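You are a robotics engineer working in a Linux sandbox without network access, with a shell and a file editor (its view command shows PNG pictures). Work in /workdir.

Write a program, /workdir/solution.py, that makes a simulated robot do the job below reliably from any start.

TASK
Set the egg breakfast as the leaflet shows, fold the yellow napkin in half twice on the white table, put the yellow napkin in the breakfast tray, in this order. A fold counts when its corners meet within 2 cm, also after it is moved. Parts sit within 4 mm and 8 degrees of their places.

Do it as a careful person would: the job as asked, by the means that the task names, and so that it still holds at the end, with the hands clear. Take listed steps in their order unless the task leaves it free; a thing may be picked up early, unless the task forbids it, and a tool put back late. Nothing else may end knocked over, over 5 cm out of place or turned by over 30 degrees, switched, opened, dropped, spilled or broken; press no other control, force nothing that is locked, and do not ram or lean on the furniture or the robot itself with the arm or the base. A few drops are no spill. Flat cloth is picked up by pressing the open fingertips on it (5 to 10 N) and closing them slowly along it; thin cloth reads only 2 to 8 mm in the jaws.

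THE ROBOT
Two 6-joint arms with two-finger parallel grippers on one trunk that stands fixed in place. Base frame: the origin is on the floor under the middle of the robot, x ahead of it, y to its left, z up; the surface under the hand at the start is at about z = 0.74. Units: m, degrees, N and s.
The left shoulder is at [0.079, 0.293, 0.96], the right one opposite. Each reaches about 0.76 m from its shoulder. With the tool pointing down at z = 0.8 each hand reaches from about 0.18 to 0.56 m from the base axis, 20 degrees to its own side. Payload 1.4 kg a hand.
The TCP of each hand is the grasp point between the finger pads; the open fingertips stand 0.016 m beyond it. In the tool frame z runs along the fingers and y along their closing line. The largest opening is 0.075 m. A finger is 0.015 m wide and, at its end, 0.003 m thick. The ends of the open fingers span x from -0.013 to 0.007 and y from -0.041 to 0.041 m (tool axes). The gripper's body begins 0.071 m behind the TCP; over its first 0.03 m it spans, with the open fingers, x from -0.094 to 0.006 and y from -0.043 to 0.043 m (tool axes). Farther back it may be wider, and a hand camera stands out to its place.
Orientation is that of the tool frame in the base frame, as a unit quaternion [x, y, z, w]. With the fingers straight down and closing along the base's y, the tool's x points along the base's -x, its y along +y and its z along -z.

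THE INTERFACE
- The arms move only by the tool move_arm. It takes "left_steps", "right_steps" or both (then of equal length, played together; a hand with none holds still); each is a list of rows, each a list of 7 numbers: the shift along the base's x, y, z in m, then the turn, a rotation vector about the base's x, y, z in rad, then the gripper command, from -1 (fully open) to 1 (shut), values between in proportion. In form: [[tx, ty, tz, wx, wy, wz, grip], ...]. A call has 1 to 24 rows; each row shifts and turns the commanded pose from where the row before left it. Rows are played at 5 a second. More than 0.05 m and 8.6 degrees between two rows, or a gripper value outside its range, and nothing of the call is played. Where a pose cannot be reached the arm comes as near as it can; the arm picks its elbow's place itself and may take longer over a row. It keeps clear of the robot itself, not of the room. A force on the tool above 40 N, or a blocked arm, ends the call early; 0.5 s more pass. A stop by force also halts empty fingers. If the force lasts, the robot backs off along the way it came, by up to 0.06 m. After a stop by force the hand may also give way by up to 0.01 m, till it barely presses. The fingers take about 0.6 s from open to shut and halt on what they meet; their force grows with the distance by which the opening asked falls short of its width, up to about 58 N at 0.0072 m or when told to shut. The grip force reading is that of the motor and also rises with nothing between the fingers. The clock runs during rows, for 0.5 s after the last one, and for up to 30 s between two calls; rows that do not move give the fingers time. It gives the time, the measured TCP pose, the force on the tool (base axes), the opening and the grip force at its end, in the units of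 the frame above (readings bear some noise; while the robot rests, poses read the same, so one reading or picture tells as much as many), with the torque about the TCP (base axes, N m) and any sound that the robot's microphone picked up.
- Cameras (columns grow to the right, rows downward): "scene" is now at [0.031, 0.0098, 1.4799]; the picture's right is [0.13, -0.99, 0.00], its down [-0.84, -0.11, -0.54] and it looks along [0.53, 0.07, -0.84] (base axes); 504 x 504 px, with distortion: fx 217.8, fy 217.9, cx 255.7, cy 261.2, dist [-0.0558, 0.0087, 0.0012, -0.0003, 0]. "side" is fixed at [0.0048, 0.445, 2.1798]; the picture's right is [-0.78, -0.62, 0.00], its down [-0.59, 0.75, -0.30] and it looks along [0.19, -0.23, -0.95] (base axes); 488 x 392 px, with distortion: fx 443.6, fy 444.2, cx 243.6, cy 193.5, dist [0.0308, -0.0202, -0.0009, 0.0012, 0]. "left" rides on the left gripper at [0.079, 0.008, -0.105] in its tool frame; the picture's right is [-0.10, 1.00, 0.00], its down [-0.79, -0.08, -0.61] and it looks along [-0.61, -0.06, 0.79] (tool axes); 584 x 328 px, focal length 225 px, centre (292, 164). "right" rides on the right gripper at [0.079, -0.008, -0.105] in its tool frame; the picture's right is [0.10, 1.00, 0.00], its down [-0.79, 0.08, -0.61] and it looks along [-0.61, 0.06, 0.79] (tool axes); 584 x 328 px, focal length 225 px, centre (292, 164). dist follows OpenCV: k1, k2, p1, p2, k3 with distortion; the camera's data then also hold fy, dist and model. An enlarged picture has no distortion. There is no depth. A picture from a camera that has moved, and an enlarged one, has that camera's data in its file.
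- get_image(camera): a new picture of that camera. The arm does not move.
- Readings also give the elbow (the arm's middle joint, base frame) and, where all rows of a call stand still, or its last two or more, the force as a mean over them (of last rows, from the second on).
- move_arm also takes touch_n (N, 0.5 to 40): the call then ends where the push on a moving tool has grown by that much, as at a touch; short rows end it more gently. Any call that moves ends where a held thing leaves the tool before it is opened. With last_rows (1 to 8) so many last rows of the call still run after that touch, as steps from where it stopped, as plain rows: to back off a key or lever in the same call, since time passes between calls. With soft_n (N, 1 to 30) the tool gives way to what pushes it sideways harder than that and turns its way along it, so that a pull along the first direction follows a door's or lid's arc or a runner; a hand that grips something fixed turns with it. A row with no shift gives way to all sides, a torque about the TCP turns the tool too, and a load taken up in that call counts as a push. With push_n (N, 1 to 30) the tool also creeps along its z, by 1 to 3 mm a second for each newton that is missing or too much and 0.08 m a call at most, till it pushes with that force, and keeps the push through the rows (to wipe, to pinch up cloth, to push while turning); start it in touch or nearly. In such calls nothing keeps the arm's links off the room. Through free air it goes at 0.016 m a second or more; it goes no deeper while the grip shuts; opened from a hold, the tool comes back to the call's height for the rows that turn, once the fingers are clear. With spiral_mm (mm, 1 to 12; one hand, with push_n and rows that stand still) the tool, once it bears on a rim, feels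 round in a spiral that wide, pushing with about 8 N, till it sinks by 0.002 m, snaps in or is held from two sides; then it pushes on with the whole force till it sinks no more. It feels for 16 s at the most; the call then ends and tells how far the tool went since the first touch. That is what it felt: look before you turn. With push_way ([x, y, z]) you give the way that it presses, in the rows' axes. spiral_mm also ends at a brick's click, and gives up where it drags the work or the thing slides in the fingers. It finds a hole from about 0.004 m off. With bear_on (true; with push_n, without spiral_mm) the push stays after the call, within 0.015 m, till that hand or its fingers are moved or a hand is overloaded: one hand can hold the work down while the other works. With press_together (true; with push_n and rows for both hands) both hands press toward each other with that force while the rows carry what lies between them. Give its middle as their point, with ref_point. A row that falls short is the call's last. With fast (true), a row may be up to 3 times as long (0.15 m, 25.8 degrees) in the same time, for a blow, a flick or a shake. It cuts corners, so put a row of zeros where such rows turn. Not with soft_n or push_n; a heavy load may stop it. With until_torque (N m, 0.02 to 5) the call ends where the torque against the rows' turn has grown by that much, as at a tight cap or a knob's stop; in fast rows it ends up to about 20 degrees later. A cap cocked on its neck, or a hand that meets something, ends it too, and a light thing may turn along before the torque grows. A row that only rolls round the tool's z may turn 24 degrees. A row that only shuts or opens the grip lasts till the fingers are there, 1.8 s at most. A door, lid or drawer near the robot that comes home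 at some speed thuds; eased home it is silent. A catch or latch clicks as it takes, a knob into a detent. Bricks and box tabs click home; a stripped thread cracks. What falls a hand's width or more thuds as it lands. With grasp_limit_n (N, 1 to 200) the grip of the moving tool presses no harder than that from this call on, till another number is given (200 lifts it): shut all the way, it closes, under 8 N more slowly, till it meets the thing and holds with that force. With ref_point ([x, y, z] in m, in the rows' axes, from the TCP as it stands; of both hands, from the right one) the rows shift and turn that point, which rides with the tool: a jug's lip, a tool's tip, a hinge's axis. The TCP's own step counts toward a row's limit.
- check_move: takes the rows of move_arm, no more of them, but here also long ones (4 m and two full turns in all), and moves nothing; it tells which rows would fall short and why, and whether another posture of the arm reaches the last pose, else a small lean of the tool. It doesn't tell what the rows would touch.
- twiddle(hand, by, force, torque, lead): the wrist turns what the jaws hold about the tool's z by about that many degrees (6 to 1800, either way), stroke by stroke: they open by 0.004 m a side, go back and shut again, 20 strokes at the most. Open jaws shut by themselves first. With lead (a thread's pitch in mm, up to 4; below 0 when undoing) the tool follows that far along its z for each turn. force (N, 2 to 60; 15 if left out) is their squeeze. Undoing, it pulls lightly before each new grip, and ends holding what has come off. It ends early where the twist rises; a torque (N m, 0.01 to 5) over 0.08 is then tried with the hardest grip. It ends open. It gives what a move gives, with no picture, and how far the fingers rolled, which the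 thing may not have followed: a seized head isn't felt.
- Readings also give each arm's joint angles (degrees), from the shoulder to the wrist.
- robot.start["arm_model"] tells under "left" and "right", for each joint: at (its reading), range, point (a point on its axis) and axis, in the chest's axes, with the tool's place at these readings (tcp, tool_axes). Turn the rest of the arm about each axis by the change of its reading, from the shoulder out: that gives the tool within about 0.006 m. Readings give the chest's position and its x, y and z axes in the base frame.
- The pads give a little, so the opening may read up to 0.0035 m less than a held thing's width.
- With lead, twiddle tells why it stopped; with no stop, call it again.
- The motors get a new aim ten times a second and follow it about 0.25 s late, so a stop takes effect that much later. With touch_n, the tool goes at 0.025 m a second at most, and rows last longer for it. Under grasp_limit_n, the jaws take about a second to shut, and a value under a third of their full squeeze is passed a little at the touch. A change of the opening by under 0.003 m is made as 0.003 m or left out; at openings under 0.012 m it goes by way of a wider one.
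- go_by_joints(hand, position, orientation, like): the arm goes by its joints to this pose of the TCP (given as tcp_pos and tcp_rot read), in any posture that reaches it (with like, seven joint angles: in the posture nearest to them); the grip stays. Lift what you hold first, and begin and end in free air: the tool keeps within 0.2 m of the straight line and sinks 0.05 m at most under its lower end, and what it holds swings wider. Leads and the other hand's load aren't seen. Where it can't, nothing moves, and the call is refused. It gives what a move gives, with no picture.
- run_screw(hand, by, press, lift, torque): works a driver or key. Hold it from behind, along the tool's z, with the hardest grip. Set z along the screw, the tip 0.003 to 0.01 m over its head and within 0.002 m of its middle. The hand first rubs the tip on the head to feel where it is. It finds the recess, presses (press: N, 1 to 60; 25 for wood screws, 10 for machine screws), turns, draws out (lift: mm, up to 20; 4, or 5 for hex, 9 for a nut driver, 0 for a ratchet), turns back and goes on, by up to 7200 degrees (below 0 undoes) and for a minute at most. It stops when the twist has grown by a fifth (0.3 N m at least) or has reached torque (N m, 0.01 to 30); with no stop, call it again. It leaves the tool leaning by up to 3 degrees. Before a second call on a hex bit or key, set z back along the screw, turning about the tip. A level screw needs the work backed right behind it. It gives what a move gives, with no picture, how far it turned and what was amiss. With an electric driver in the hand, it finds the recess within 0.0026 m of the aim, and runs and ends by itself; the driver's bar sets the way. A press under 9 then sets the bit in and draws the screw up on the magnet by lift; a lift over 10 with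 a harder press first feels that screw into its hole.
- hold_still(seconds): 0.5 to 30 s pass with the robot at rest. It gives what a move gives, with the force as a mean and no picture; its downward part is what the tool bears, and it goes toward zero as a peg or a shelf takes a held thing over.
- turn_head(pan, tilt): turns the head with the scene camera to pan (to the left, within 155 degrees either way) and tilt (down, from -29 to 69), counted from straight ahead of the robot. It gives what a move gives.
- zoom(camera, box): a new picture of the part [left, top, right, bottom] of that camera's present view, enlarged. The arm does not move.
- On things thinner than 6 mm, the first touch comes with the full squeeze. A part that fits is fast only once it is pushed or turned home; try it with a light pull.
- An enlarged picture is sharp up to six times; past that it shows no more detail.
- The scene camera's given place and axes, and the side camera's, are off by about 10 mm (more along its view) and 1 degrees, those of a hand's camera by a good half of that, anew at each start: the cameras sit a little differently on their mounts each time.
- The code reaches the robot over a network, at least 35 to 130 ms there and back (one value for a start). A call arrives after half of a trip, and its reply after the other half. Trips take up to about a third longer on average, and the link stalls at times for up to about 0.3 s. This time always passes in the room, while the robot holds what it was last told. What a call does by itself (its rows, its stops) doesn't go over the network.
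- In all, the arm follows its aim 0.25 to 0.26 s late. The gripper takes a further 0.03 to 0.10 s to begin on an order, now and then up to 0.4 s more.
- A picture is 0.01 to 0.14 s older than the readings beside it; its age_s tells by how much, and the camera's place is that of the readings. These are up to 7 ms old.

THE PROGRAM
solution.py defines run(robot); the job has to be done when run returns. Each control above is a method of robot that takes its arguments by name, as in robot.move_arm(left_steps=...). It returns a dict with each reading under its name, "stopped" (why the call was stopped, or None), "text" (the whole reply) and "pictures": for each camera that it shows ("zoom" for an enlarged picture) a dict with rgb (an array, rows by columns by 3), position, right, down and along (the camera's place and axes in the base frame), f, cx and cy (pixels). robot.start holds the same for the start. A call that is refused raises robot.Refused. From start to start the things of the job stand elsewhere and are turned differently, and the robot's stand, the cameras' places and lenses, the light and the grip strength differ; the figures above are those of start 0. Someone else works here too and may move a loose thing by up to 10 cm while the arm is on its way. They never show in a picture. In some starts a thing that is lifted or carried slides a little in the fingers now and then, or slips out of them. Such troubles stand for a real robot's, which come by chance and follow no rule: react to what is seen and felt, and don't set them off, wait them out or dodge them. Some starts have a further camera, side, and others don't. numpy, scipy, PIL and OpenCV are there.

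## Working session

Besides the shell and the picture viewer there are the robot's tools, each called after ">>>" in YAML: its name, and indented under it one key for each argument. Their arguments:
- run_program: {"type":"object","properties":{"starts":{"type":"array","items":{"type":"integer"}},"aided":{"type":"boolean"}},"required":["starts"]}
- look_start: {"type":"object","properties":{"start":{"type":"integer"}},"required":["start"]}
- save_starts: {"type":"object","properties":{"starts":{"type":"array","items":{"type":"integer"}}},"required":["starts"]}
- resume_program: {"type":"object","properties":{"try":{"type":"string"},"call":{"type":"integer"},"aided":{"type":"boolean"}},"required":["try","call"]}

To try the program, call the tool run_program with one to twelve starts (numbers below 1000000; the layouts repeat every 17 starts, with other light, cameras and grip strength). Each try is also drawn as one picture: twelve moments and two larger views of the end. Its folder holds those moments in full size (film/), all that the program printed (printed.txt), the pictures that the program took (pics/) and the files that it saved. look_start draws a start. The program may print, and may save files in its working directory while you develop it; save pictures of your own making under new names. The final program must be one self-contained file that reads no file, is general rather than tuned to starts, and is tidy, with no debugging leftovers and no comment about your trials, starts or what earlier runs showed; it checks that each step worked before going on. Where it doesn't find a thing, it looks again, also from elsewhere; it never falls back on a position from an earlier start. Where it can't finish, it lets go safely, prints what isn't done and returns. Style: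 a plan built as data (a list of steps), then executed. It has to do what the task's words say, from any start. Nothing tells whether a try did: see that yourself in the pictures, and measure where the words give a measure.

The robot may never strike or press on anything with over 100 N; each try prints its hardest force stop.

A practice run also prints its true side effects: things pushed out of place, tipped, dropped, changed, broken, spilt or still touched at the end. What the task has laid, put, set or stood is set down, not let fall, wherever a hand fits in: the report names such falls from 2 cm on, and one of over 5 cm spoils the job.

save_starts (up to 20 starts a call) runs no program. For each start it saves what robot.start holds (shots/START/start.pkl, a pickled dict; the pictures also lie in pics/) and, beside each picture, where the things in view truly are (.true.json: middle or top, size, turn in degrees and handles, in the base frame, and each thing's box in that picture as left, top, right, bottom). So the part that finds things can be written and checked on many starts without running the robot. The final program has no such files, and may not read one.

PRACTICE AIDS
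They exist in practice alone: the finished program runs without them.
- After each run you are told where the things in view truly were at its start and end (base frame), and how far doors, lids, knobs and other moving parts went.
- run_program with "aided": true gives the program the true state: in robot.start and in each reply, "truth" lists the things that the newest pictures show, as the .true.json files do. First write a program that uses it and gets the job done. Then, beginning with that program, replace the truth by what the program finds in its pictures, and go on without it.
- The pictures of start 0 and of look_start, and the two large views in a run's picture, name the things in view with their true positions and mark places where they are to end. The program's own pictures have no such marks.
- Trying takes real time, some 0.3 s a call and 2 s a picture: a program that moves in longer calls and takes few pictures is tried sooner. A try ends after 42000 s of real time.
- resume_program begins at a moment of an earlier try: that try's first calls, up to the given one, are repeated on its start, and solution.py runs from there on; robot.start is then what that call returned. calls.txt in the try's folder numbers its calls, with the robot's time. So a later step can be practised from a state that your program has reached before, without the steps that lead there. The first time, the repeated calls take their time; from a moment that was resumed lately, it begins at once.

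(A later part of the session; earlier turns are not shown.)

```bash
cd /workdir; cat src/x_cloth.py src/x_face.py src/x_cone.py src/x_two.py
```

```text
VIEWS=[(0,10,0,.42),(35,10,-15,.38),(-30,25,10,.34)]
def setup(robot,sides):
    c=Cell(robot); body=c.body; b=c.belief
    T=true_pose(robot.truth['breakfast tray'][0]); b.put_tray(T); c.park(*body.arms)
    p=b.look(None,apply(T,box(-.145,.145,-.2,.2,0,.02)))
    b.put_tray(T,1*MM,.4*DEG)
    f=b.see_tray(None,[p],30*MM)
    for a in body.arms[::-1]:
        if a.side in sides:
            c.calibrate(a,VIEWS)
            if a.side=='right': c.park(a)
    return c
def corners(robot): return np.array(robot.truth['yellow napkin'][0]['own_corners'])
def shot(c,label='',around=None):
    robot=c.body.robot; K=corners(robot); y=c.belief.tray[1,3]
    c.belief.look(None,box(.2,.68,y+.08,y+.56) if around is None else around)
    t=robot.truth['yellow napkin'][0]
    robot.say(label,mm(corners(robot)).astype(int).tolist(),t.get('top_z'),t.get('lies_open'))
def st(arm): return f'z{mm(arm.pose[2,3]-TABLE)} F{arm.force[2]} g{mm(arm.gap)}'
def pairs(K): return 'd01 %d d23 %d d03 %d d12 %d'%tuple(1000*norm(K[i,:2]-K[j,:2]) for i,j in ((0,1),(2,3),(0,3),(1,2)))
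def level(h): return np.array([np.cos(h),np.sin(h),0])
def virtual(c):
    for (x,r),sh in zip(TRAY.RINGS,(CUP,SALT,PEPPER,CUP)):
        T=c.belief.tray@pose([x,TRAY.RING_Y,TRAY.FLOOR]); c.things.append(Thing(sh,T))
        if sh is CUP: c.things.append(Thing(BROWN_EGG,shifted(T,.019*Z)))
def hand(k):
    R=pointing(*k[3:]); return pose(k[:3]-R@np.array([np.clip(k[4]/.3,0,1)*6*MM,0,16*MM]),R)
def poses(ks): return {a:hand(k) for a,k in ks.items()}
def stance(c,wish,opening,flat=False,start=None):
    arms=list(wish)
    def make(x): return {a:np.r_[wish[a][:4],x[2*i:2*i+2]] for i,a in enumerate(arms)}
    x0=np.concatenate([wish[a][4:] for a in arms])
    def parts(x):
        Ts=poses(make(x))
        return min(a.margin(shifted(T,.02*Z*flat)) for a,T in Ts.items()),min(c.clearance(a,T,opening,touching=True) for a,T in Ts.items()),c.apart(Ts,opening)
    def cost(x):
        Ts=poses(make(x)); v=((x-x0)**2).sum()/.5**2+(max(0,50*MM-c.apart(Ts,opening))/(10*MM))**2
        for a,T in Ts.items(): v+=(max(0,8*DEG-a.margin(shifted(T,.02*Z*flat)))/(2.5*DEG))**2+(max(0,12*MM-min(a.guard(T),c.clearance(a,T,opening,touching=True)))/(4*MM))**2
        return v
    x=x0.copy() if start is None else np.concatenate([start[a][4:] for a in arms]); best=cost(x); step=12*DEG
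    ways=np.eye(len(x))[::2 if flat else 1]
    while step>1*DEG:
        for d in np.vstack([ways,-ways]):
            v=cost(x+step*d)
            if v<best-1e-4: x,best=x+step*d,v; break
        else: step/=2
    c.why=parts(x),best
    return make(x)
def route(c,first,wishes,opening=4*MM):
    ks=[first]; worst=np.ones(3)
    for w in wishes: ks.append(stance(c,w,opening,start=ks[-1])); worst=np.minimum(worst,c.why[0])
    c.worst=f'margin {worst[0]/DEG:.0f} clear {worst[1]*1000:.0f} apart {worst[2]*1000:.0f}'
    return ks
def through(ks,speed):
    keys={a:np.array([k[a] for k in ks]) for a in ks[0]}
    d=np.max([np.maximum(np.linalg.norm(np.diff(k[:,:3],axis=0),axis=1),.14*np.linalg.norm(np.diff(k[:,3:],axis=0),axis=1)) for k in keys.values()],axis=0)
    s=np.r_[0,np.cumsum(d+1e-6)]; e=eased(s[-1],speed)*s[-1]
    return {a:[hand(r) for r in np.array([np.interp(e,s,c) for c in k.T]).T] for a,k in keys.items()}
def go(c,first,wishes,speed=.08,label='go',rest=0,opening=4*MM):
    ks=route(c,first,wishes,opening); paths=through(ks,speed)
    m=min(a.margin(T) for a,P in paths.items() for T in P)
    r=c.body.move(paths,free=False,rest=rest)
    c.body.robot.say(label,c.worst,f'{m/DEG:.0f}',[(st(a),mm(a.pose[:3,3]-paths[a][-1][:3,3]).round().astype(int).tolist(),(ks[-1][a][4:]/DEG).round().astype(int).tolist()) for a in paths])
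    if r['stopped']: raise Trouble('stopped')
    return ks[-1]
def pair(c,M,z,h,half,tilts=(0,0),leans=(0,0)):
    return {a:np.r_[M[:2]+s*half*level(h)[:2],TABLE+z,h-np.pi*f,t,l*(1-2*f)] for a,s,t,l,f in zip(c.body.arms,(1,-1),tilts,leans,(half<.11,0))}
def moved(ks,by): return {a:k+np.r_[by,0,0,0] for a,k in ks.items()}
def press(body,Ts,force):
    aims={}
    for a,T in Ts.items():
        a.push=np.zeros(3); aims[a]=[a.aim_at(P) for P in a.line(T,.035)]
        for k in (.33,.66,1,1,1): a.push=-k*force*Z; aims[a].append(a.aim_at(T))
    return body.play(aims)
def unload(body,Ts,by):
    for a in Ts: a.push=np.zeros(3)
    body.move({a:[shifted(T,by*Z)]*2 for a,T in Ts.items()},free=False)
def close(body,arms,to,step=7*MM):
    o=min(a.opening for a in arms); n=max(1,int(round(abs(o-to)/step)))+2*(to==0)
    body.play({a:[shifted(a.aim,(-1)**k*.0002*Y*(k<n-1)) for k in range(n)] for a in arms},{a:np.linspace(o,to,n+1-2*(to==0))[1:] for a in arms})
def pinch(c,ks,force=8,stages=(.055,),opening=OPEN,look=False):
    body=c.body; robot=body.robot; ks=stance(c,ks,opening,True); Ts=poses(ks); why=c.why
    above=stance(c,moved(ks,.06*Z),opening)
    c.travel(poses(above),{a:opening for a in ks})
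    low=moved(ks,.016*Z); body.move(through([above,low],.07),rest=1); body.settle(poses(low),1.5*MM,2)
    rep=lambda n:robot.say(n,[(st(a),mm(a.pose[:2,3]-T[:2,3]).round().astype(int).tolist()) for a,T in Ts.items()])
    robot.say('stance',[round(k[4]/DEG) for k in ks.values()],mm(why[0][1:]),round(why[0][0]/DEG))
    press(body,Ts,4); rep('touched')
    Ts={a:shifted(T,(a.pose[2,3]-T[2,3])*Z) for a,T in Ts.items()}
    for to in (*stages,0):
        unload(body,Ts,4*MM); press(body,Ts,force); close(body,ks,to); rep(f'closed {to}')
        if look:
            for a in Ts: c.belief.look(a,apply(a.pose,box(-.03,.03,-.05,.05,-.01,.016)))
    for a in Ts: a.push=np.zeros(3); a.touch=Ts[a][2,3]-hand(ks[a])[2,3]
    return {a:k+np.r_[0,0,a.touch,0,0,0] for a,k in ks.items()}
def let_go(c,k,way,by=.05):
    c.body.play({a:[a.aim]*2 for a in k},{a:[14*MM] for a in k})
    return go(c,k,[moved(k,by*way),moved(k,by*way+.04*Z),moved(k,by*way+.09*Z)],.06,'let go',opening=14*MM)
def lift_and_lay(c,k,end,h2,way,leans,shots,hang=.14,widen=0,drag=.03,floor=0.):
    L,R=c.body.arms; M=(k[L][:3]+k[R][:3])/2; e=k[L][:3]-k[R][:3]; h=heading(e); half=norm(e[:2])/2+widen
    dz=lambda w:{a:v+np.r_[0,0,a.touch,0,0,0] for a,v in w.items()}
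    tilts=[k[a][4] for a in (L,R)]; s=-np.sign(way@level(h2+np.pi/2)); leans=s*np.array(leans)*DEG; top=hang+.015+floor
    S=end-(hang+drag)*way
    W=[pair(c,M,z,h,half,tilts) for z in (.04,.1,top)]+[pair(c,M+(S-M)*f,top,h+(h2-h)*f,half,tilts,leans*f) for f in np.linspace(0,1,7)[1:]]
    k=go(c,k,map(dz,W),label='lifted',rest=2); shots('lifted')
    W=[pair(c,S+(hang+.005)*f*way,top+(floor+.012-top)*f,h2,half,tilts,leans) for f in (.25,.5,.75,1)]+[pair(c,end,floor+.009,h2,half,tilts,leans)]
    k=go(c,k,map(dz,W),label='laid'); shots('laid')
    return k
def tips(c,a,r=.05): return apply(a.pose,box(-.03,.03,-r,r,-.02,.016))
def eyes(c,arms,r=.05):
    for a in arms: c.belief.look(a,tips(c,a,r) if r else None)
def k3(robot): return mm(corners(robot)-[0,0,TABLE]).round().astype(int).tolist()
def offs(K): return ' '.join(f'{i}{j}:{mm(K[i]-K[j]).round().astype(int).tolist()}' for i,j in ((0,3),(1,2),(0,1),(3,2)) if norm(K[i]-K[j])<.12)
def slide(c,a,p,q,yaw,force=4):
    body=c.body; k={a:np.r_[p[:2],TABLE,yaw,0,0]}; k=stance(c,k,4*MM); above=stance(c,moved(k,.05*Z),4*MM,start=k)
    c.travel(poses(above),{a:0.}); low=moved(k,.014*Z); body.move(through([above,low],.07),rest=1); body.settle(poses(low),1.*MM,2)
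    T=hand(k[a]); T=shifted(T,getattr(a,'touch',0)*Z); press(body,{a:T},force); s0=st(a); p0=a.pose[:3,3]
    U=shifted(T,np.r_[(q-p)[:2],0]); body.play({a:[a.aim_at(P) for P in a.line(U,.03,start=T)+[U,U]]})
    body.robot.say('slid',s0,st(a),'wanted',mm((q-p)[:2]),'got',mm((a.pose[:3,3]-p0)[:2]))
    a.push=np.zeros(3); U=shifted(T,np.r_[(a.pose[:3,3]-T[:3,3])[:2],0]); body.move({a:[shifted(U,z*Z) for z in (.003,.008,.02,.04,.06)]},free=False)
def flat(h,p,cam=-1,roll=0): return pointing(h*DEG,(90-p)*DEG)@rot((cam*90+roll)*DEG*Z)
def put(P,R,spot): return pose(np.asarray(P,float)-R@spot,R)
END=np.array([1,0,16])*MM
def solve(c,a,P,R,give,opening=4*MM,spot=END,start=None,other=None,also=(),room=8*MM):
    """give: sd (deg) of turns about the wished tool axes"""
    give=np.array(give)*DEG; P=np.asarray(P,float)
    def parts(T,o=opening): return a.margin(T),a.guard(T),c.clearance(a,T,o,touching=True),c.apart({a:T,**(other or {})},o)
    def cost(x):
        T=put(P,R@rot(x),spot); v=((x/give)**2).sum()
        for U,o in [(T,opening)]+[f(T) for f in also]:
            m,g,k,p=parts(U,o)
            v+=(max(0,7*DEG-m)/(1.5*DEG))**2+(max(0,12*MM-g)/(3*MM))**2+(max(0,room-k)/(2*MM))**2+(max(0,35*MM-p)/(8*MM))**2
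        return v
    x=min([np.zeros(3)]+([] if start is None else [rotvec(R.T@start[:3,:3])]),key=cost); best=cost(x); step=12*DEG
    ways=np.vstack([np.eye(3),-np.eye(3)]+[[[s,t,0],[s,0,t],[0,s,t]] for s in(.7,-.7) for t in(.7,-.7)])
    while step>1*DEG:
        for k,d in enumerate(ways):
            v=cost(x+step*d)
            if v<best-1e-3: x,best=x+step*d,v; ways=np.roll(ways,-k,0); break
        else: step/=2
    T=put(P,R@rot(x),spot); m,g,k,p=parts(T); z=T[:3,2]
    a.why=f'[{a.side[0]} h{heading(z)/DEG:.0f} p{-np.arcsin(z[2])/DEG:.0f} x{(x/DEG).round().astype(int).tolist()} m{m/DEG:.0f} g{g*1e3:.0f} c{k*1e3:.0f} a{p*1e3:.0f} J{best:.0f}]'
    return T
def along(keys,speed,spot=END):
    """keys: {arm:[T...]} starting at the present pose"""
    P={a:np.array([apply(T,spot) for T in k]) for a,k in keys.items()}
    d=np.max([[max(norm(P[a][i+1]-P[a][i]),.14*norm(rotvec(k[i+1]@inv(k[i])))) for i in range(len(k)-1)] for a,k in keys.items()],axis=0)
    s=np.r_[0,np.cumsum(d+1e-6)]; e=np.interp(eased(s[-1],speed)*s[-1],s,np.arange(len(s))); out={}
    for a,k in keys.items():
        out[a]=[]
        for u in e:
            i=min(int(u),len(k)-2); f=u-i; out[a].append(put(P[a][i]+f*(P[a][i+1]-P[a][i]),blend(k[i],k[i+1],f)[:3,:3],spot))
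    return out
def follow(c,keys,speed=.08,label=None,rest=0,openings=None):
    paths=along({a:[a.target]+k for a,k in keys.items()},speed)
    m=min(a.margin(T) for a,P in paths.items() for T in P); g=min(a.guard(T) for a,P in paths.items() for T in P)
    r=c.body.move(paths,openings,free=False,rest=rest)
    if label: c.body.robot.say(label,f'm{m/DEG:.0f} g{g*1e3:.0f}',[(st(a),mm(a.pose[:3,3]-paths[a][-1][:3,3]).round().astype(int).tolist(),getattr(a,'why','')) for a in paths])
    if r['stopped']: raise Trouble('stopped')
def down(T): return -np.sign(T[2,1])*T[:3,1]      # towards the lower finger
def jaw(T,opening): return shifted(T,-down(T)*opening/2)   # same lower finger, opened
def shut_on(c,a,T,rows=7):
    os_=np.linspace(a.opening,0,rows+1)[1:]
    c.body.move({a:[jaw(T,o) for o in os_]},{a:np.r_[a.opening,os_]},rest=3,free=False)
def rub(c,a,p,q,yaw,force=4):
    body=c.body; R=pointing(yaw); by=np.r_[(q-p)[:2],0]
    T=solve(c,a,np.r_[p[:2],TABLE],R,(15,15,60),also=[lambda T:(shifted(T,by),4*MM),lambda T:(shifted(T,by+.06*Z),4*MM),lambda T:(shifted(T,.05*Z),4*MM)],room=12*MM); why=a.why
    c.travel({a:shifted(T,.05*Z)},{a:0.}); low=shifted(T,.016*Z); body.move({a:a.line(low,.07)},rest=1); body.settle({a:low},1.*MM,2)
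    T=shifted(T,getattr(a,'touch',0)*Z); press(body,{a:T},force); s0=st(a); p0=a.pose[:3,3]
    a.touch=apply(a.pose,END)[2]-TABLE; T=shifted(T,(a.pose[2,3]-T[2,3])*Z)
    U=shifted(T,by); a.push=-force*Z+.5*force*unit(by); body.play({a:[a.aim_at(P) for P in a.line(U,.045,start=T)+[U,U]]})
    body.robot.say('slid',why,s0,st(a),'touch',mm(a.touch),'wanted',mm(by[:2]),'got',mm((a.pose[:3,3]-p0)[:2]))
    a.push=np.zeros(3); U=shifted(T,np.r_[(a.pose[:3,3]-T[:3,3])[:2],0]); body.move({a:[shifted(U,z*Z) for z in (.001,.004,.01,.025,.045,.06)]},free=False)
def edge_grip(c,a,x,h=-60,look=True):
    t=getattr(a,'touch',0); at=lambda out,z:np.array([x,c.left+out*MM,TABLE+t+z*MM])
    T=solve(c,a,at(5,4),flat(h,25),(15,25,10),also=[lambda T:(jaw(shifted(T,[0,.045,-.042]),OPEN),OPEN),lambda T:(jaw(shifted(T,[0,.045,.026]),OPEN),OPEN)]); why=a.why
    K=lambda out,z:jaw(put(at(out,z),T[:3,:3],END),OPEN)
    c.travel({a:K(50,30)},{a:OPEN}); c.body.move(along({a:[a.target,K(50,-38)]},.08),rest=1); c.body.settle({a:K(50,-38)},1.5*MM,2)
    if look: eyes(c,[a],0)
    follow(c,{a:[K(14,-38),K(8,-18),K(5,4)]},.05,'scooped')
    if look: eyes(c,[a],0)
    shut_on(c,a,T); c.body.robot.say('edge grip',why,st(a))
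    if look: eyes(c,[a],0)
    return T
def gather(c,a,M,h,to,force=7,lift=0):
    body=c.body; k=stance(c,{a:np.r_[M[:2],TABLE,h,0,0]},OPEN,True); T=hand(k[a]); above=stance(c,moved(k,.06*Z),OPEN)
    c.travel(poses(above),{a:OPEN}); low=moved(k,.016*Z); body.move(through([above,low],.07),rest=1); body.settle(poses(low),1.5*MM,2)
    press(body,{a:T},4); a.touch=a.pose[2,3]-T[2,3]; T=shifted(T,a.touch*Z); s0=st(a)
    unload(body,{a:T},3*MM); press(body,{a:T},force); close(body,[a],to); body.robot.say('gathered',s0,st(a),'tilt',round(k[a][4]/DEG),'guard',mm(a.guard(T)))
    c.belief.look(a,tips(c,a)); a.push=np.zeros(3)
    body.move({a:[shifted(T,z*Z) for z in (.002,.005,.008)]},free=False); body.grip(a,max(to+.015,.045))
    follow(c,{a:[shifted(T,.05*Z),shifted(hand(above[a]),.02*Z)]},.08)
def enter(c,a,P,h,depth=.025,opening=.06,back=.045):
    P=np.r_[P[:2],TABLE+a.touch+.003]; way=level(h*DEG)
    T=solve(c,a,P+depth*way,flat(h,25,1),(10,20,10),also=[lambda T:(jaw(shifted(T,-back*way),opening),opening),lambda T:(jaw(shifted(T,.05*Z-back*way),opening),opening)],room=6*MM); why=a.why
    S=jaw(shifted(T,-back*way),opening); c.travel({a:shifted(S,.05*Z)},{a:opening}); c.body.move({a:a.line(shifted(S,.003*Z),.06)},rest=1); c.body.settle({a:shifted(S,.002*Z)},1.2*MM,2)
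    eyes(c,[a],0); c.shots('before entry')
    follow(c,{a:[jaw(T,opening)]},.035,'entered'); eyes(c,[a],0)
    shut_on(c,a,shifted(T,.006*Z),6); c.body.robot.say('tunnel grip',why,st(a)); eyes(c,[a],0)
def hfold(c,heads,width,tails,x0,y0):
    L,R=c.body.arms; robot=c.body.robot; last={a:a.target for a in (L,R)}; tail=np.mean(list(tails.values()))
    def keys(W,by={}):
        out={L:[],R:[]}
        for x,z,flip,*mix in W:
            for a in (L,R):
                P=np.array([x,y0+a.sign*width/2,TABLE+a.touch+z])+(tails[a]-tail)*(rot(flip*DEG*Y)@X)*(1 if flip>60 else [1,1,flip/60])+by.get(a,0)
                if mix: P[:2]=P[:2]*mix[0]+(1-mix[0])*P0[a][:2]
                last[a]=solve(c,a,P,flat(heads[a],30-flip/9,-a.sign,-a.sign*flip*.7),(15,20,35),start=last[a],other={b:last[b] for b in last if b is not a}); out[a].append(last[a])
        return out
    P0={a:apply(a.target,END) for a in (L,R)}; hang=.36-tail
    follow(c,keys([(x0+.03,.05,15,.15),(x0+.05,.12,50,.6),(x0+.05,.2,70,1),(x0+.02,hang+.02,80)]),.09,'hung',rest=3); c.shots('hung')
    follow(c,keys([(x0+.02,hang+.003,80),(x0+.075,hang-.035,90),(x0+.14,hang-.1,90),(x0+.21,hang-.175,90)]),.07,'laid half'); c.shots('laid half')
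    K=corners(robot); xe=(K[0,0]+K[1,0])/2+tail if not FAKE else x0+tail
    follow(c,keys([(xe+.1,.115,55),(xe+.04,.06,25),(xe+.005,.028,5)]),.07,'came back'); c.shots('came back')
< truncated lines 215-250 >
...0)*Z); press(body,{a:T},force); s0=st(a); p0=a.pose[:3,3]
    a.touch=apply(a.pose,END)[2]-TABLE; T=shifted(T,(a.pose[2,3]-T[2,3])*Z)
    d=np.r_[0,np.cumsum(np.linalg.norm(np.diff(path,axis=0),axis=1))]; e=eased(d[-1],.06)*d[-1]; pts=np.array([np.interp(e,d,k) for k in (path-path[0]).T]).T; aims=[]; last=np.zeros(3)
    for p in pts:
        a.push=-force*Z+.4*force*unit(flatv(p-last)); last=p; aims.append(a.aim_at(shifted(T,flatv(p))))
    mid=[]
    for part in np.array_split(np.array(aims+aims[-1:]*2),1+len(aims)//14):
        body.play({a:list(part)}); mid.append(st(a))
    body.robot.say('dragged',why,s0,mid,'touch',mm(a.touch),'wanted',mm(by[:2]),'got',mm((a.pose[:3,3]-p0)[:2]))
    a.touch=apply(a.pose,END)[2]-TABLE
    a.push=np.zeros(3); U=shifted(T,a.pose[:3,3]-T[:3,3]); body.move({a:[shifted(U,z*Z) for z in (.001,.004,.01,.025,.045,.06)]},free=False)
def outline(K,n):
    """the ideal outline after n folds, leading corner first, anticlockwise"""
    if n==0: return K[[2,3,0,1]]
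    if n==1:
        S,F=K[[2,3]].mean(0),K[[0,1]].mean(0); w=.172*np.cross(Z,unit(flatv(F-S))); return np.array([S,F,F+w,S+w])
def bring(c,a,Q,goal_x,edge_heading,n):
    Q=np.c_[Q[:,:2],np.full(4,TABLE)]; e,f=unit(Q[1]-Q[0]),unit(Q[3]-Q[0]); turn=wrap(edge_heading*DEG-heading(e))
    spots=[Q[0]+s*e+t*f for s in((.05,.08,.11,.14) if n==0 else (.045,.06,.08)) for t in(np.arange(.03,.32,.02) if n==0 else (.025,.04,.06))]
    J,path,w,b=plan_drag(c,Q,np.array([goal_x,c.left+.032,TABLE]),turn,spots)
    c.body.robot.say('plan',f'J{J:.1f} turn {turn/DEG:.0f} {w/DEG:.0f} bulge {b}',mm(path[0]-Q[0]),mm(path[0]),mm(path[-1])); drag(c,a,path)
    return apply(pose(path[-1],rot(w*Z))@pose(-path[0]),Q)
def take(c,a,corner,bisector,depth=.032):
    t=a.touch-1.5*MM; h=np.clip(bisector,-65,-45); way=level((h+bisector)/2*DEG); depth=min(depth,(corner[1]-c.left-.004)/-way[1]); tip=np.r_[(corner+depth*way)[:2],TABLE+t+3*MM]
    T=solve(c,a,tip,flat(h,25),(15,25,10),also=[lambda T:(jaw(shifted(T,[0,.045,-.028]),.06),.06),lambda T:(jaw(shifted(T,[0,.045,.026]),.06),.06)]); why=a.why
    back=-unit(flatv(T[:3,2])); K=lambda out,z:jaw(shifted(T,out*MM*back+z*MM*Z),.06)
    c.travel({a:K(50,30)},{a:.06}); c.body.move(along({a:[a.target,K(50,-25)]},.08),rest=1); c.body.settle({a:K(50,-25)},1.5*MM,2); eyes(c,[a],0)
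    follow(c,{a:[K(15,-25),K(11,-8),K(5,2),K(0,4)]},.05,'scooped'); eyes(c,[a],0)
    T=shifted(T,4*MM*Z); shut_on(c,a,T,5); c.body.robot.say('taken',why,st(a),'tip-corner',mm(apply(a.pose,END)-corner)); eyes(c,[a],0)
    if a.gap<.3*MM or a.gap>12*MM: raise Trouble('no grip')
    return T
def cone(c,a,A,target,beta,k,z1,alpha,slack,lead=1.3,speed=.09,looks=(6,9,11)):
    robot=c.body.robot; T0=a.target; G=apply(a.pose,END); B=target(); e=unit(flatv(A-B)); f=np.cross(e,Z); b=beta*DEG
    along_,inward=(A-G)@e,(G-A)@f; floor=TABLE+a.touch-1.5*MM; G=np.r_[G[:2],floor]
    R0=T0[:3,:3]; level0=flat(heading(R0[:,2])/DEG,0); R1=rot(alpha*DEG*f)@level0; last=T0; keys=[]
    end=lambda B:np.r_[(B+(along_+slack)*e+inward*f)[:2],floor]
    E=E0=end(B); robot.say('cone','along',mm(along_),'inward',mm(inward),'yaw',round(heading(f)/DEG))
    for i in range(1,13):
        ph=i*np.pi/12; u=i/12; M=(G+E0)/2; r=norm(G-E0)/2; rho=r*(1-k*np.sin(ph))
        p=M+rho*(np.sin(ph)*np.cos(b)*f+np.cos(ph)*e+np.sin(ph)*np.sin(b)*Z)+(E-E0)*(1 if i>10 else .6); p[2]=max(p[2],floor+z1)
        R=blend(pose(rotation=R0),pose(rotation=R1),min(1,u*lead))[:3,:3]
        last=solve(c,a,p,R,(15,25,20),start=last,room=10*MM); keys.append(last)
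        if i in looks or i==12:
            follow(c,{a:keys},speed,f'arc {i}',rest=i==12); keys=[]; c.shots(f'arc {i}')
            if i>8: eyes(c,[a],0); E=E0+np.clip(end(target())-E0,-.04,.04)*(not FAKE)
    return e
def let(c,a,way,opening=.022):
    T=a.target; c.body.grip(a,opening,2); eyes(c,[a],0); back=-T[:3,2]
    follow(c,{a:[solve(c,a,apply(T,END)+by,T[:3,:3],(15,15,15),opening) for by in (.02*back+.008*way,.04*back+.015*Z+.012*way,.05*back+.07*Z)]},.05,'let go',rest=2); eyes(c,[a],0)
def carry(c,a,corner,bisector,side=.172):
    robot=c.body.robot; tray=c.belief.tray; bed=apply(tray,[0,-.057,.006]); T0=a.target; G=apply(a.pose,END); inset=(G-corner)@level(bisector*DEG)
    h=min((wrap(heading(tray[:3,0])+(45+90*k)*DEG) for k in range(4)),key=lambda h:abs(h+45*DEG)); d=level(h); length=side*2**.5-inset
    bed=bed+(a.touch-1.5*MM)*Z; far=bed+side*.707*d; hh=heading(T0[:3,2])/DEG-bisector+h/DEG; last=T0; keys=[]
    def go(W,label,speed=.09):
        nonlocal last; keys=[]
        for P,p in W: last=solve(c,a,P,flat(hh,p),(15,25,15),start=last,room=12*MM); keys.append(last)
        follow(c,{a:keys},speed,label,rest=1); c.shots(label); eyes(c,[a],0)
    top=far-.05*d+(length+.03)*Z
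    go([(G+.04*Z+.005*d,27),(G+.13*Z+.04*d,35),(G+(length+.03)*Z+.11*d,45)],'lifted')
    go([((G+.11*d)*[.5,.5,0]+top*[.5,.5,1],45),(top,45)],'over',.12)
    go([(far-.055*d+(length-.03)*Z,45),(far-.1*d+(length-.075)*Z,45)],'touched',.07)
    go([(far-.17*d+.065*Z,45),(far-(length-.008)*d+.022*Z,55),(far-(length-.004)*d+.012*Z,65)],'laid',.07)
    let(c,a,-d*0)
    robot.say('bed',mm(bed),'stack wanted',mm(bed-side*.707*d))
class Board:
    def distance(s,p): return np.maximum(outside(p,[-.21,-.0965,0],[.21,.0965,.265]),(-(p[:,1]+.0965)+.27*p[:,2])*.96)
def leaflet(c):
    robot=c.body.robot; t=robot.truth.get('leaflet')
    c.things.append(Thing(Board(),true_pose(t[0]) if t else pose([c.near+.53,c.left-.47,TABLE],rot(-90*DEG*Z))))
def axes_of(Q): return unit(flatv(Q[1]-Q[0]+Q[2]-Q[3])),unit(flatv(Q[3]-Q[0]+Q[2]-Q[1]))
def plan2(c,Q,goal,turn,spots):
    centre=Q.mean(0); g=np.linspace(.05,.95,10); pts=np.array([Q[0]+s*(Q[1]-Q[0])+t*(Q[3]-Q[0]) for s in g for t in g]); gy=np.linalg.norm(pts-centre,axis=1).mean(); best=None
    s=np.linspace(0,1,25)[:,None]
    for p in spots:
      for bulge in (0,-.08,.08,-.16,.16):
        w=turn
        for _ in range(2):
            q=goal+rot(w*Z)@(p-Q[0]); path=p+s*(q-p)+4*s*(1-s)*bulge*np.cross(q-p,Z); ws=trail(centre,gy,path); w=ws[-1]
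        J=((w-turn)/(4*DEG))**2+(bulge/.12)**2+(max(0,path[:,1].max()-c.left+.015)/.002)**2+(max(0,max(c.near+.02,.265)-path[:,0].min())/.005)**2+(max(0,.07-(p-centre)@unit(q-p))/.05)**2+(max(0,np.linalg.norm(path-[.06,.3,TABLE],axis=1).max()-.5)/.04)**2
        if best is None or J<best[0]: best=J,path,w,bulge
    return best
def haul(c,a,path,force=8):
    body=c.body; by=flatv(path[-1]-path[0]); path=np.c_[path[:,:2],np.full(len(path),TABLE)]; n=len(path)-1; up=lambda z:[lambda T:(shifted(T,z*Z),4*MM)]
    A=solve(c,a,path[0],pointing(heading(path[n//2]-a.base)),(25,15,60),also=up(.06),room=12*MM); why=a.why
    B=solve(c,a,path[-1],A[:3,:3],(15,15,15),also=up(.06),room=12*MM); why+=a.why
    A=solve(c,a,path[0],B[:3,:3],(15,15,15),also=up(.06),room=12*MM)
    c.travel({a:shifted(A,.06*Z)},{a:0.}); low=shifted(A,.022*Z); body.move({a:a.line(low,.07)},rest=1); body.settle({a:low},1.*MM,2)
    press(body,{a:shifted(A,getattr(a,'touch',0)*Z)},force); s0=st(a); p0=apply(a.pose,END); a.touch=p0[2]-TABLE
    d=np.r_[0,np.cumsum(np.linalg.norm(np.diff(path,axis=0),axis=1))]; u=eased(d[-1],.06); pts=np.array([np.interp(u*d[-1],d,k) for k in path.T]).T; aims=[]; last=path[0]
    for p,s in zip(pts,u):
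        a.push=-force*Z+.35*force*unit(flatv(p-last)); last=p; aims.append(a.aim_at(put(p+a.touch*Z,blend(A,B,s)[:3,:3],END)))
    body.play({a:aims+aims[-1:]*2}); p1=apply(a.pose,END); a.touch=p1[2]-TABLE
    body.robot.say('dragged',why,s0,st(a),'touch',mm(a.touch),'wanted',mm(by[:2]),'got',mm((p1-p0)[:2]))
    a.push=np.zeros(3); body.move({a:[put(p1+z*Z,B[:3,:3],END) for z in (.001,.004,.01,.025,.045,.06)]},free=False)
def shift(c,a,Q,goal,way):
    Q=np.c_[Q[:,:2],np.full(4,TABLE)]; e,f=axes_of(Q); turn=wrap(way*DEG-heading(f)); W,H=norm(Q[1]-Q[0]),norm(Q[3]-Q[0])
    spots=[Q[0]+s*e+t*f for s in np.arange(.035,W-.03,.025) for t in np.arange(.035,H-.03,.025)]
    J,path,w,b=plan2(c,Q,np.r_[goal[:2],TABLE],turn,spots)
    c.body.robot.say('plan',f'J{J:.1f} turn {turn/DEG:.0f} {w/DEG:.0f} bulge {b}',mm(path[0]-Q[0]),mm(path[0]),mm(path[-1])); haul(c,a,path)
    return apply(pose(path[-1],rot(w*Z))@pose(-path[0]),Q)
def hold(a,K,e,f,out):
    """notes how the hand holds corner K; out: 1 at the right corner, -1 at the left"""
    G=apply(a.pose,END); a.inset,a.tail=out*(K-G)@e,(G-K)@f; a.flat=rot(-heading(f)*Z)@a.target[:3,:3]
def take2(c,a,corner,bisector,depth=.032):
    t=a.touch-1.5*MM; h=np.clip(bisector,-65,-48); way=level((h+bisector)/2*DEG); depth=min(depth,(corner[1]-c.left-.002)/-way[1]); tip=np.r_[(corner+depth*way)[:2],TABLE+t+3*MM]
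    T=solve(c,a,tip,flat(h,27),(15,25,10),also=[lambda T,z=z:(jaw(shifted(T,z*Z-.055*unit(flatv(T[:3,2]))),.06),.06) for z in (-.025,.03)]); why=a.why
    back=-unit(flatv(T[:3,2])); K=lambda out,z:jaw(shifted(T,out*MM*back+z*MM*Z),.06)
    c.travel({a:K(55,30)},{a:.06}); c.body.move(along({a:[a.target,K(55,-25)]},.08),rest=1); c.body.settle({a:K(55,-25)},1.5*MM,1)
    follow(c,{a:[K(24,-25),K(17,-8),K(8,3),K(0,5)]},.05,'scooped')
    T=shifted(T,5*MM*Z); shut_on(c,a,T,5); c.body.robot.say('taken',why,st(a),'tip-corner',mm(apply(a.pose,END)-corner)); eyes(c,[a],0)
    if a.gap<.3*MM or a.gap>12*MM: raise Trouble('no grip')
def raise_edge(c,a,by,H,turn):
    G=apply(a.target,END); R=a.target[:3,:3]; last=a.target; keys=[]
    for s,h in ((.06,.25),(.4,.65),(1,1)):
        last=solve(c,a,G+s*by+h*H*Z,rot(h*turn)@R,(20,20,25),start=last); keys.append(last)
    follow(c,{a:keys},.08,'raised',rest=1)
def trace(c,a,where,e,f,entry,depth,pitch,slant,opening=.06,inset=.024):
    """e: along the edge towards the corner"""
    body=c.body; robot=body.robot; K=np.r_[where()[:2],TABLE+.003]; h=heading(f)/DEG-a.sign*slant; S=K-entry*e-.008*f; best=None
    for cam in (-a.sign,a.sign):
        T=solve(c,a,S,flat(h,pitch,cam),(10,10,8),opening,also=[lambda T,b=b:(jaw(shifted(T,b),opening),opening) for b in (0*Z,.05*Z-.02*f,(depth+.008)*f,(depth+.008)*f+(entry-inset)*e)],room=8*MM); J=float(a.why.split('J')[1][:-1])+(6 if cam==a.sign else 0)
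        if best is None or J<best[0]: best=J,T,a.why+f'cam{cam}'
        if J<6: break
    _,T,why=best; at=lambda P:jaw(put(P,T[:3,:3],END),opening)
    c.travel({a:at(S+.05*Z-.02*f)},{a:opening}); low=at(S+.02*Z-.004*f); body.move({a:a.line(low,.07)},rest=1); body.settle({a:low},1.*MM,2)
    press(body,{a:at(S+(getattr(a,'touch',0)-.004)*Z)},3); dz=a.pose[2,3]-at(S)[2,3]; s0=st(a); a.touch=dz+.0005; a.push=np.zeros(3); S=S+(dz+.002)*Z
    body.move({a:[at(S+.002*Z),at(S+.002*Z),at(S)]},free=False); eyes(c,[a],0); c.shots('before entry')
    P=S+(depth+.008)*f+.008*e; follow(c,{a:[at(P)]},.04,'entered'); eyes(c,[a],0)
    K=where(); P=np.r_[(K-(inset+.022)*e+depth*f)[:2],S[2]]; follow(c,{a:[at(P)]},.04,'traced'); eyes(c,[a],0); c.shots('traced')
    K=where(); P=P+np.clip((K-P)@e-inset,0,.045)*e+.003*Z; follow(c,{a:[at(P)]},.04); eyes(c,[a],0); K=where()
    shut_on(c,a,put(P+.003*Z,T[:3,:3],END),5); robot.say('trace grip',why,s0,'dz',mm(dz),st(a),'corner-tip',mm(K-apply(a.pose,END)),'now',mm(where()-apply(a.pose,END))); eyes(c,[a],0)
    if a.gap<.3*MM or a.gap>12*MM: raise Trouble('no grip')
    D=np.r_[(where()-apply(a.pose,END))[:2],0]; D*=norm(where()-apply(a.pose,END))/norm(D)
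    return apply(a.pose,END)+D*(not FAKE)+FAKE*(inset*e-depth*f)
def hfold2(c,span,length,O,way,lower,upper,slack=.004,tip=.45,over=0.):
    L,R=c.body.arms; robot=c.body.robot; last={a:a.target for a in (L,R)}; tail=(L.tail+R.tail)/2; f=level(way*DEG); n=np.cross(Z,f); half={a:span/2-a.inset-slack/2 for a in (L,R)}
    robot.say('holds',[(mm(a.inset),mm(a.tail)) for a in (L,R)]); P0={a:apply(a.target,END) for a in (L,R)}; R0={a:a.target for a in (L,R)}
    def keys(W,by={}):
        out={L:[],R:[]}
        for s,z,flip,*mix in W:
            P={a:np.r_[O[:2],TABLE+a.touch+z]+s*f+a.sign*half[a]*n+(a.tail-tail)*(rot(flip*DEG*n)@f*[1,1,-1])+by.get(a,0) for a in (L,R)}
            W_={a:rot(way*DEG*Z)@rot(flip*tip*DEG*Y*(abs(a.flat[2,1])>.4))@a.flat for a in (L,R)}
            if mix:
                m=mix[0]; P={a:np.r_[(m*P[a]+(1-m)*P0[a])[:2],max(P[a][2],P0[a][2])] for a in P}; W_={a:blend(R0[a],pose(rotation=W_[a]),m)[:3,:3] for a in P}
                d=P[L]-P[R]; extra=norm(d)-half[L]-half[R]+.006
                if extra>0: P[L]=P[L]-extra/2*unit(d); P[R]=P[R]+extra/2*unit(d)
            for a in (L,R):
                last[a]=solve(c,a,P[a],W_[a],(15,20,25),start=last[a],other={b:last[b] for b in last if b is not a}); out[a].append(last[a])
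        return out
    hang=length-tail; h=length/2
    follow(c,keys([(.03,.05,15,.1),(.04,.13,50,.35),(.04,.23,70,.7),(.02,hang+.025,80)]),.10,'hung',rest=3); c.shots('hung')
    follow(c,keys([(.012,hang+.002,80),(.065,hang-.035,90),(.13,hang-.1,90),(h+.03+over,h-tail+.008-over,90)]),.08,'laid half'); c.shots('laid half'); eyes(c,[L,R],0)
    s=tail+(0 if FAKE else np.clip((np.mean(list(lower().values()),axis=0)-np.r_[O[:2],TABLE])@f,-.06,.06))
    follow(c,keys([(s+.1,.115,55),(s+.04,.062,25),(s+.012,.035,5)]),.07,'came back'); c.shots('came back'); eyes(c,[L,R],0)
    by={a:np.clip(flatv(lower()[a]-upper()[a]),-.035,.035)*(not FAKE) for a in (L,R)}; robot.say('by',[mm(v[:2]) for v in by.values()])
    follow(c,keys([(s+.012,.016,0),(s+.012,.009,0)],by),.04,'placed',rest=1); c.shots('placed'); eyes(c,[L,R],0)
    T={a:a.target for a in (L,R)}; side={a:abs(T[a][2,1])>.4 for a in T}; wide={a:.016 if side[a] else .024 for a in T}; J=lambda a,o:jaw(T[a],o*side[a])
    c.body.move({a:[J(a,o) for o in (.008,.016,.016)] for a in T},{a:[wide[a]] for a in T},free=False)
    out={a:-unit(T[a][:3,2]*[1,1,0]) if side[a] else .5*Z for a in T}
    follow(c,{a:[solve(c,a,apply(J(a,.016),END)+by,T[a][:3,:3],(15,15,15),.016) for by in (.032*out[a]+.008*Z,.045*out[a]+.06*Z)] for a in T},.05,'let go'); c.park(L,R)
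def nip(c,a,M,e,opening,force=6):
    body=c.body; best=None; M=np.r_[M[:2],TABLE]
    for s in (1,-1):
      for tilt in range(-45,46,5):
        R0=rot(tilt*DEG*e)@pointing(heading(e)+s*np.pi/2); T=put(M,R0,np.array([-2,0,16])*MM); T=shifted(T,(TABLE-apply(T,np.array([[-10,0,16],[6,0,16]])*MM)[:,2].min())*Z); J=(tilt/12)**2
        for U in (T,shifted(T,.06*Z)): J+=(max(0,7*DEG-a.margin(U))/(1.5*DEG))**2+(max(0,14*MM-a.guard(U))/(3*MM))**2+(max(0,8*MM-c.clearance(a,U,opening,touching=True))/(2*MM))**2
        if best is None or J<best[0]: best=J,T,tilt
    J,T,tilt=best; c.travel({a:shifted(T,.06*Z)},{a:opening}); low=shifted(T,.035*Z); body.move({a:a.line(low,.07)},rest=1); body.settle({a:low},1.*MM,2); eyes(c,[a],0)
    press(body,{a:shifted(T,a.touch*Z)},force); a.touch=a.pose[2,3]-T[2,3]; s0=st(a); eyes(c,[a],0); close(body,[a],0); a.push=np.zeros(3); T=shifted(T,a.touch*Z)
    body.move({a:[shifted(T,z*Z) for z in (.002,.006,.01)]},free=False); body.robot.say('nipped',f'tilt {tilt} J{J:.0f}',s0,st(a)); eyes(c,[a],0)
    if a.gap<.3*MM: raise Trouble('no nip')
```

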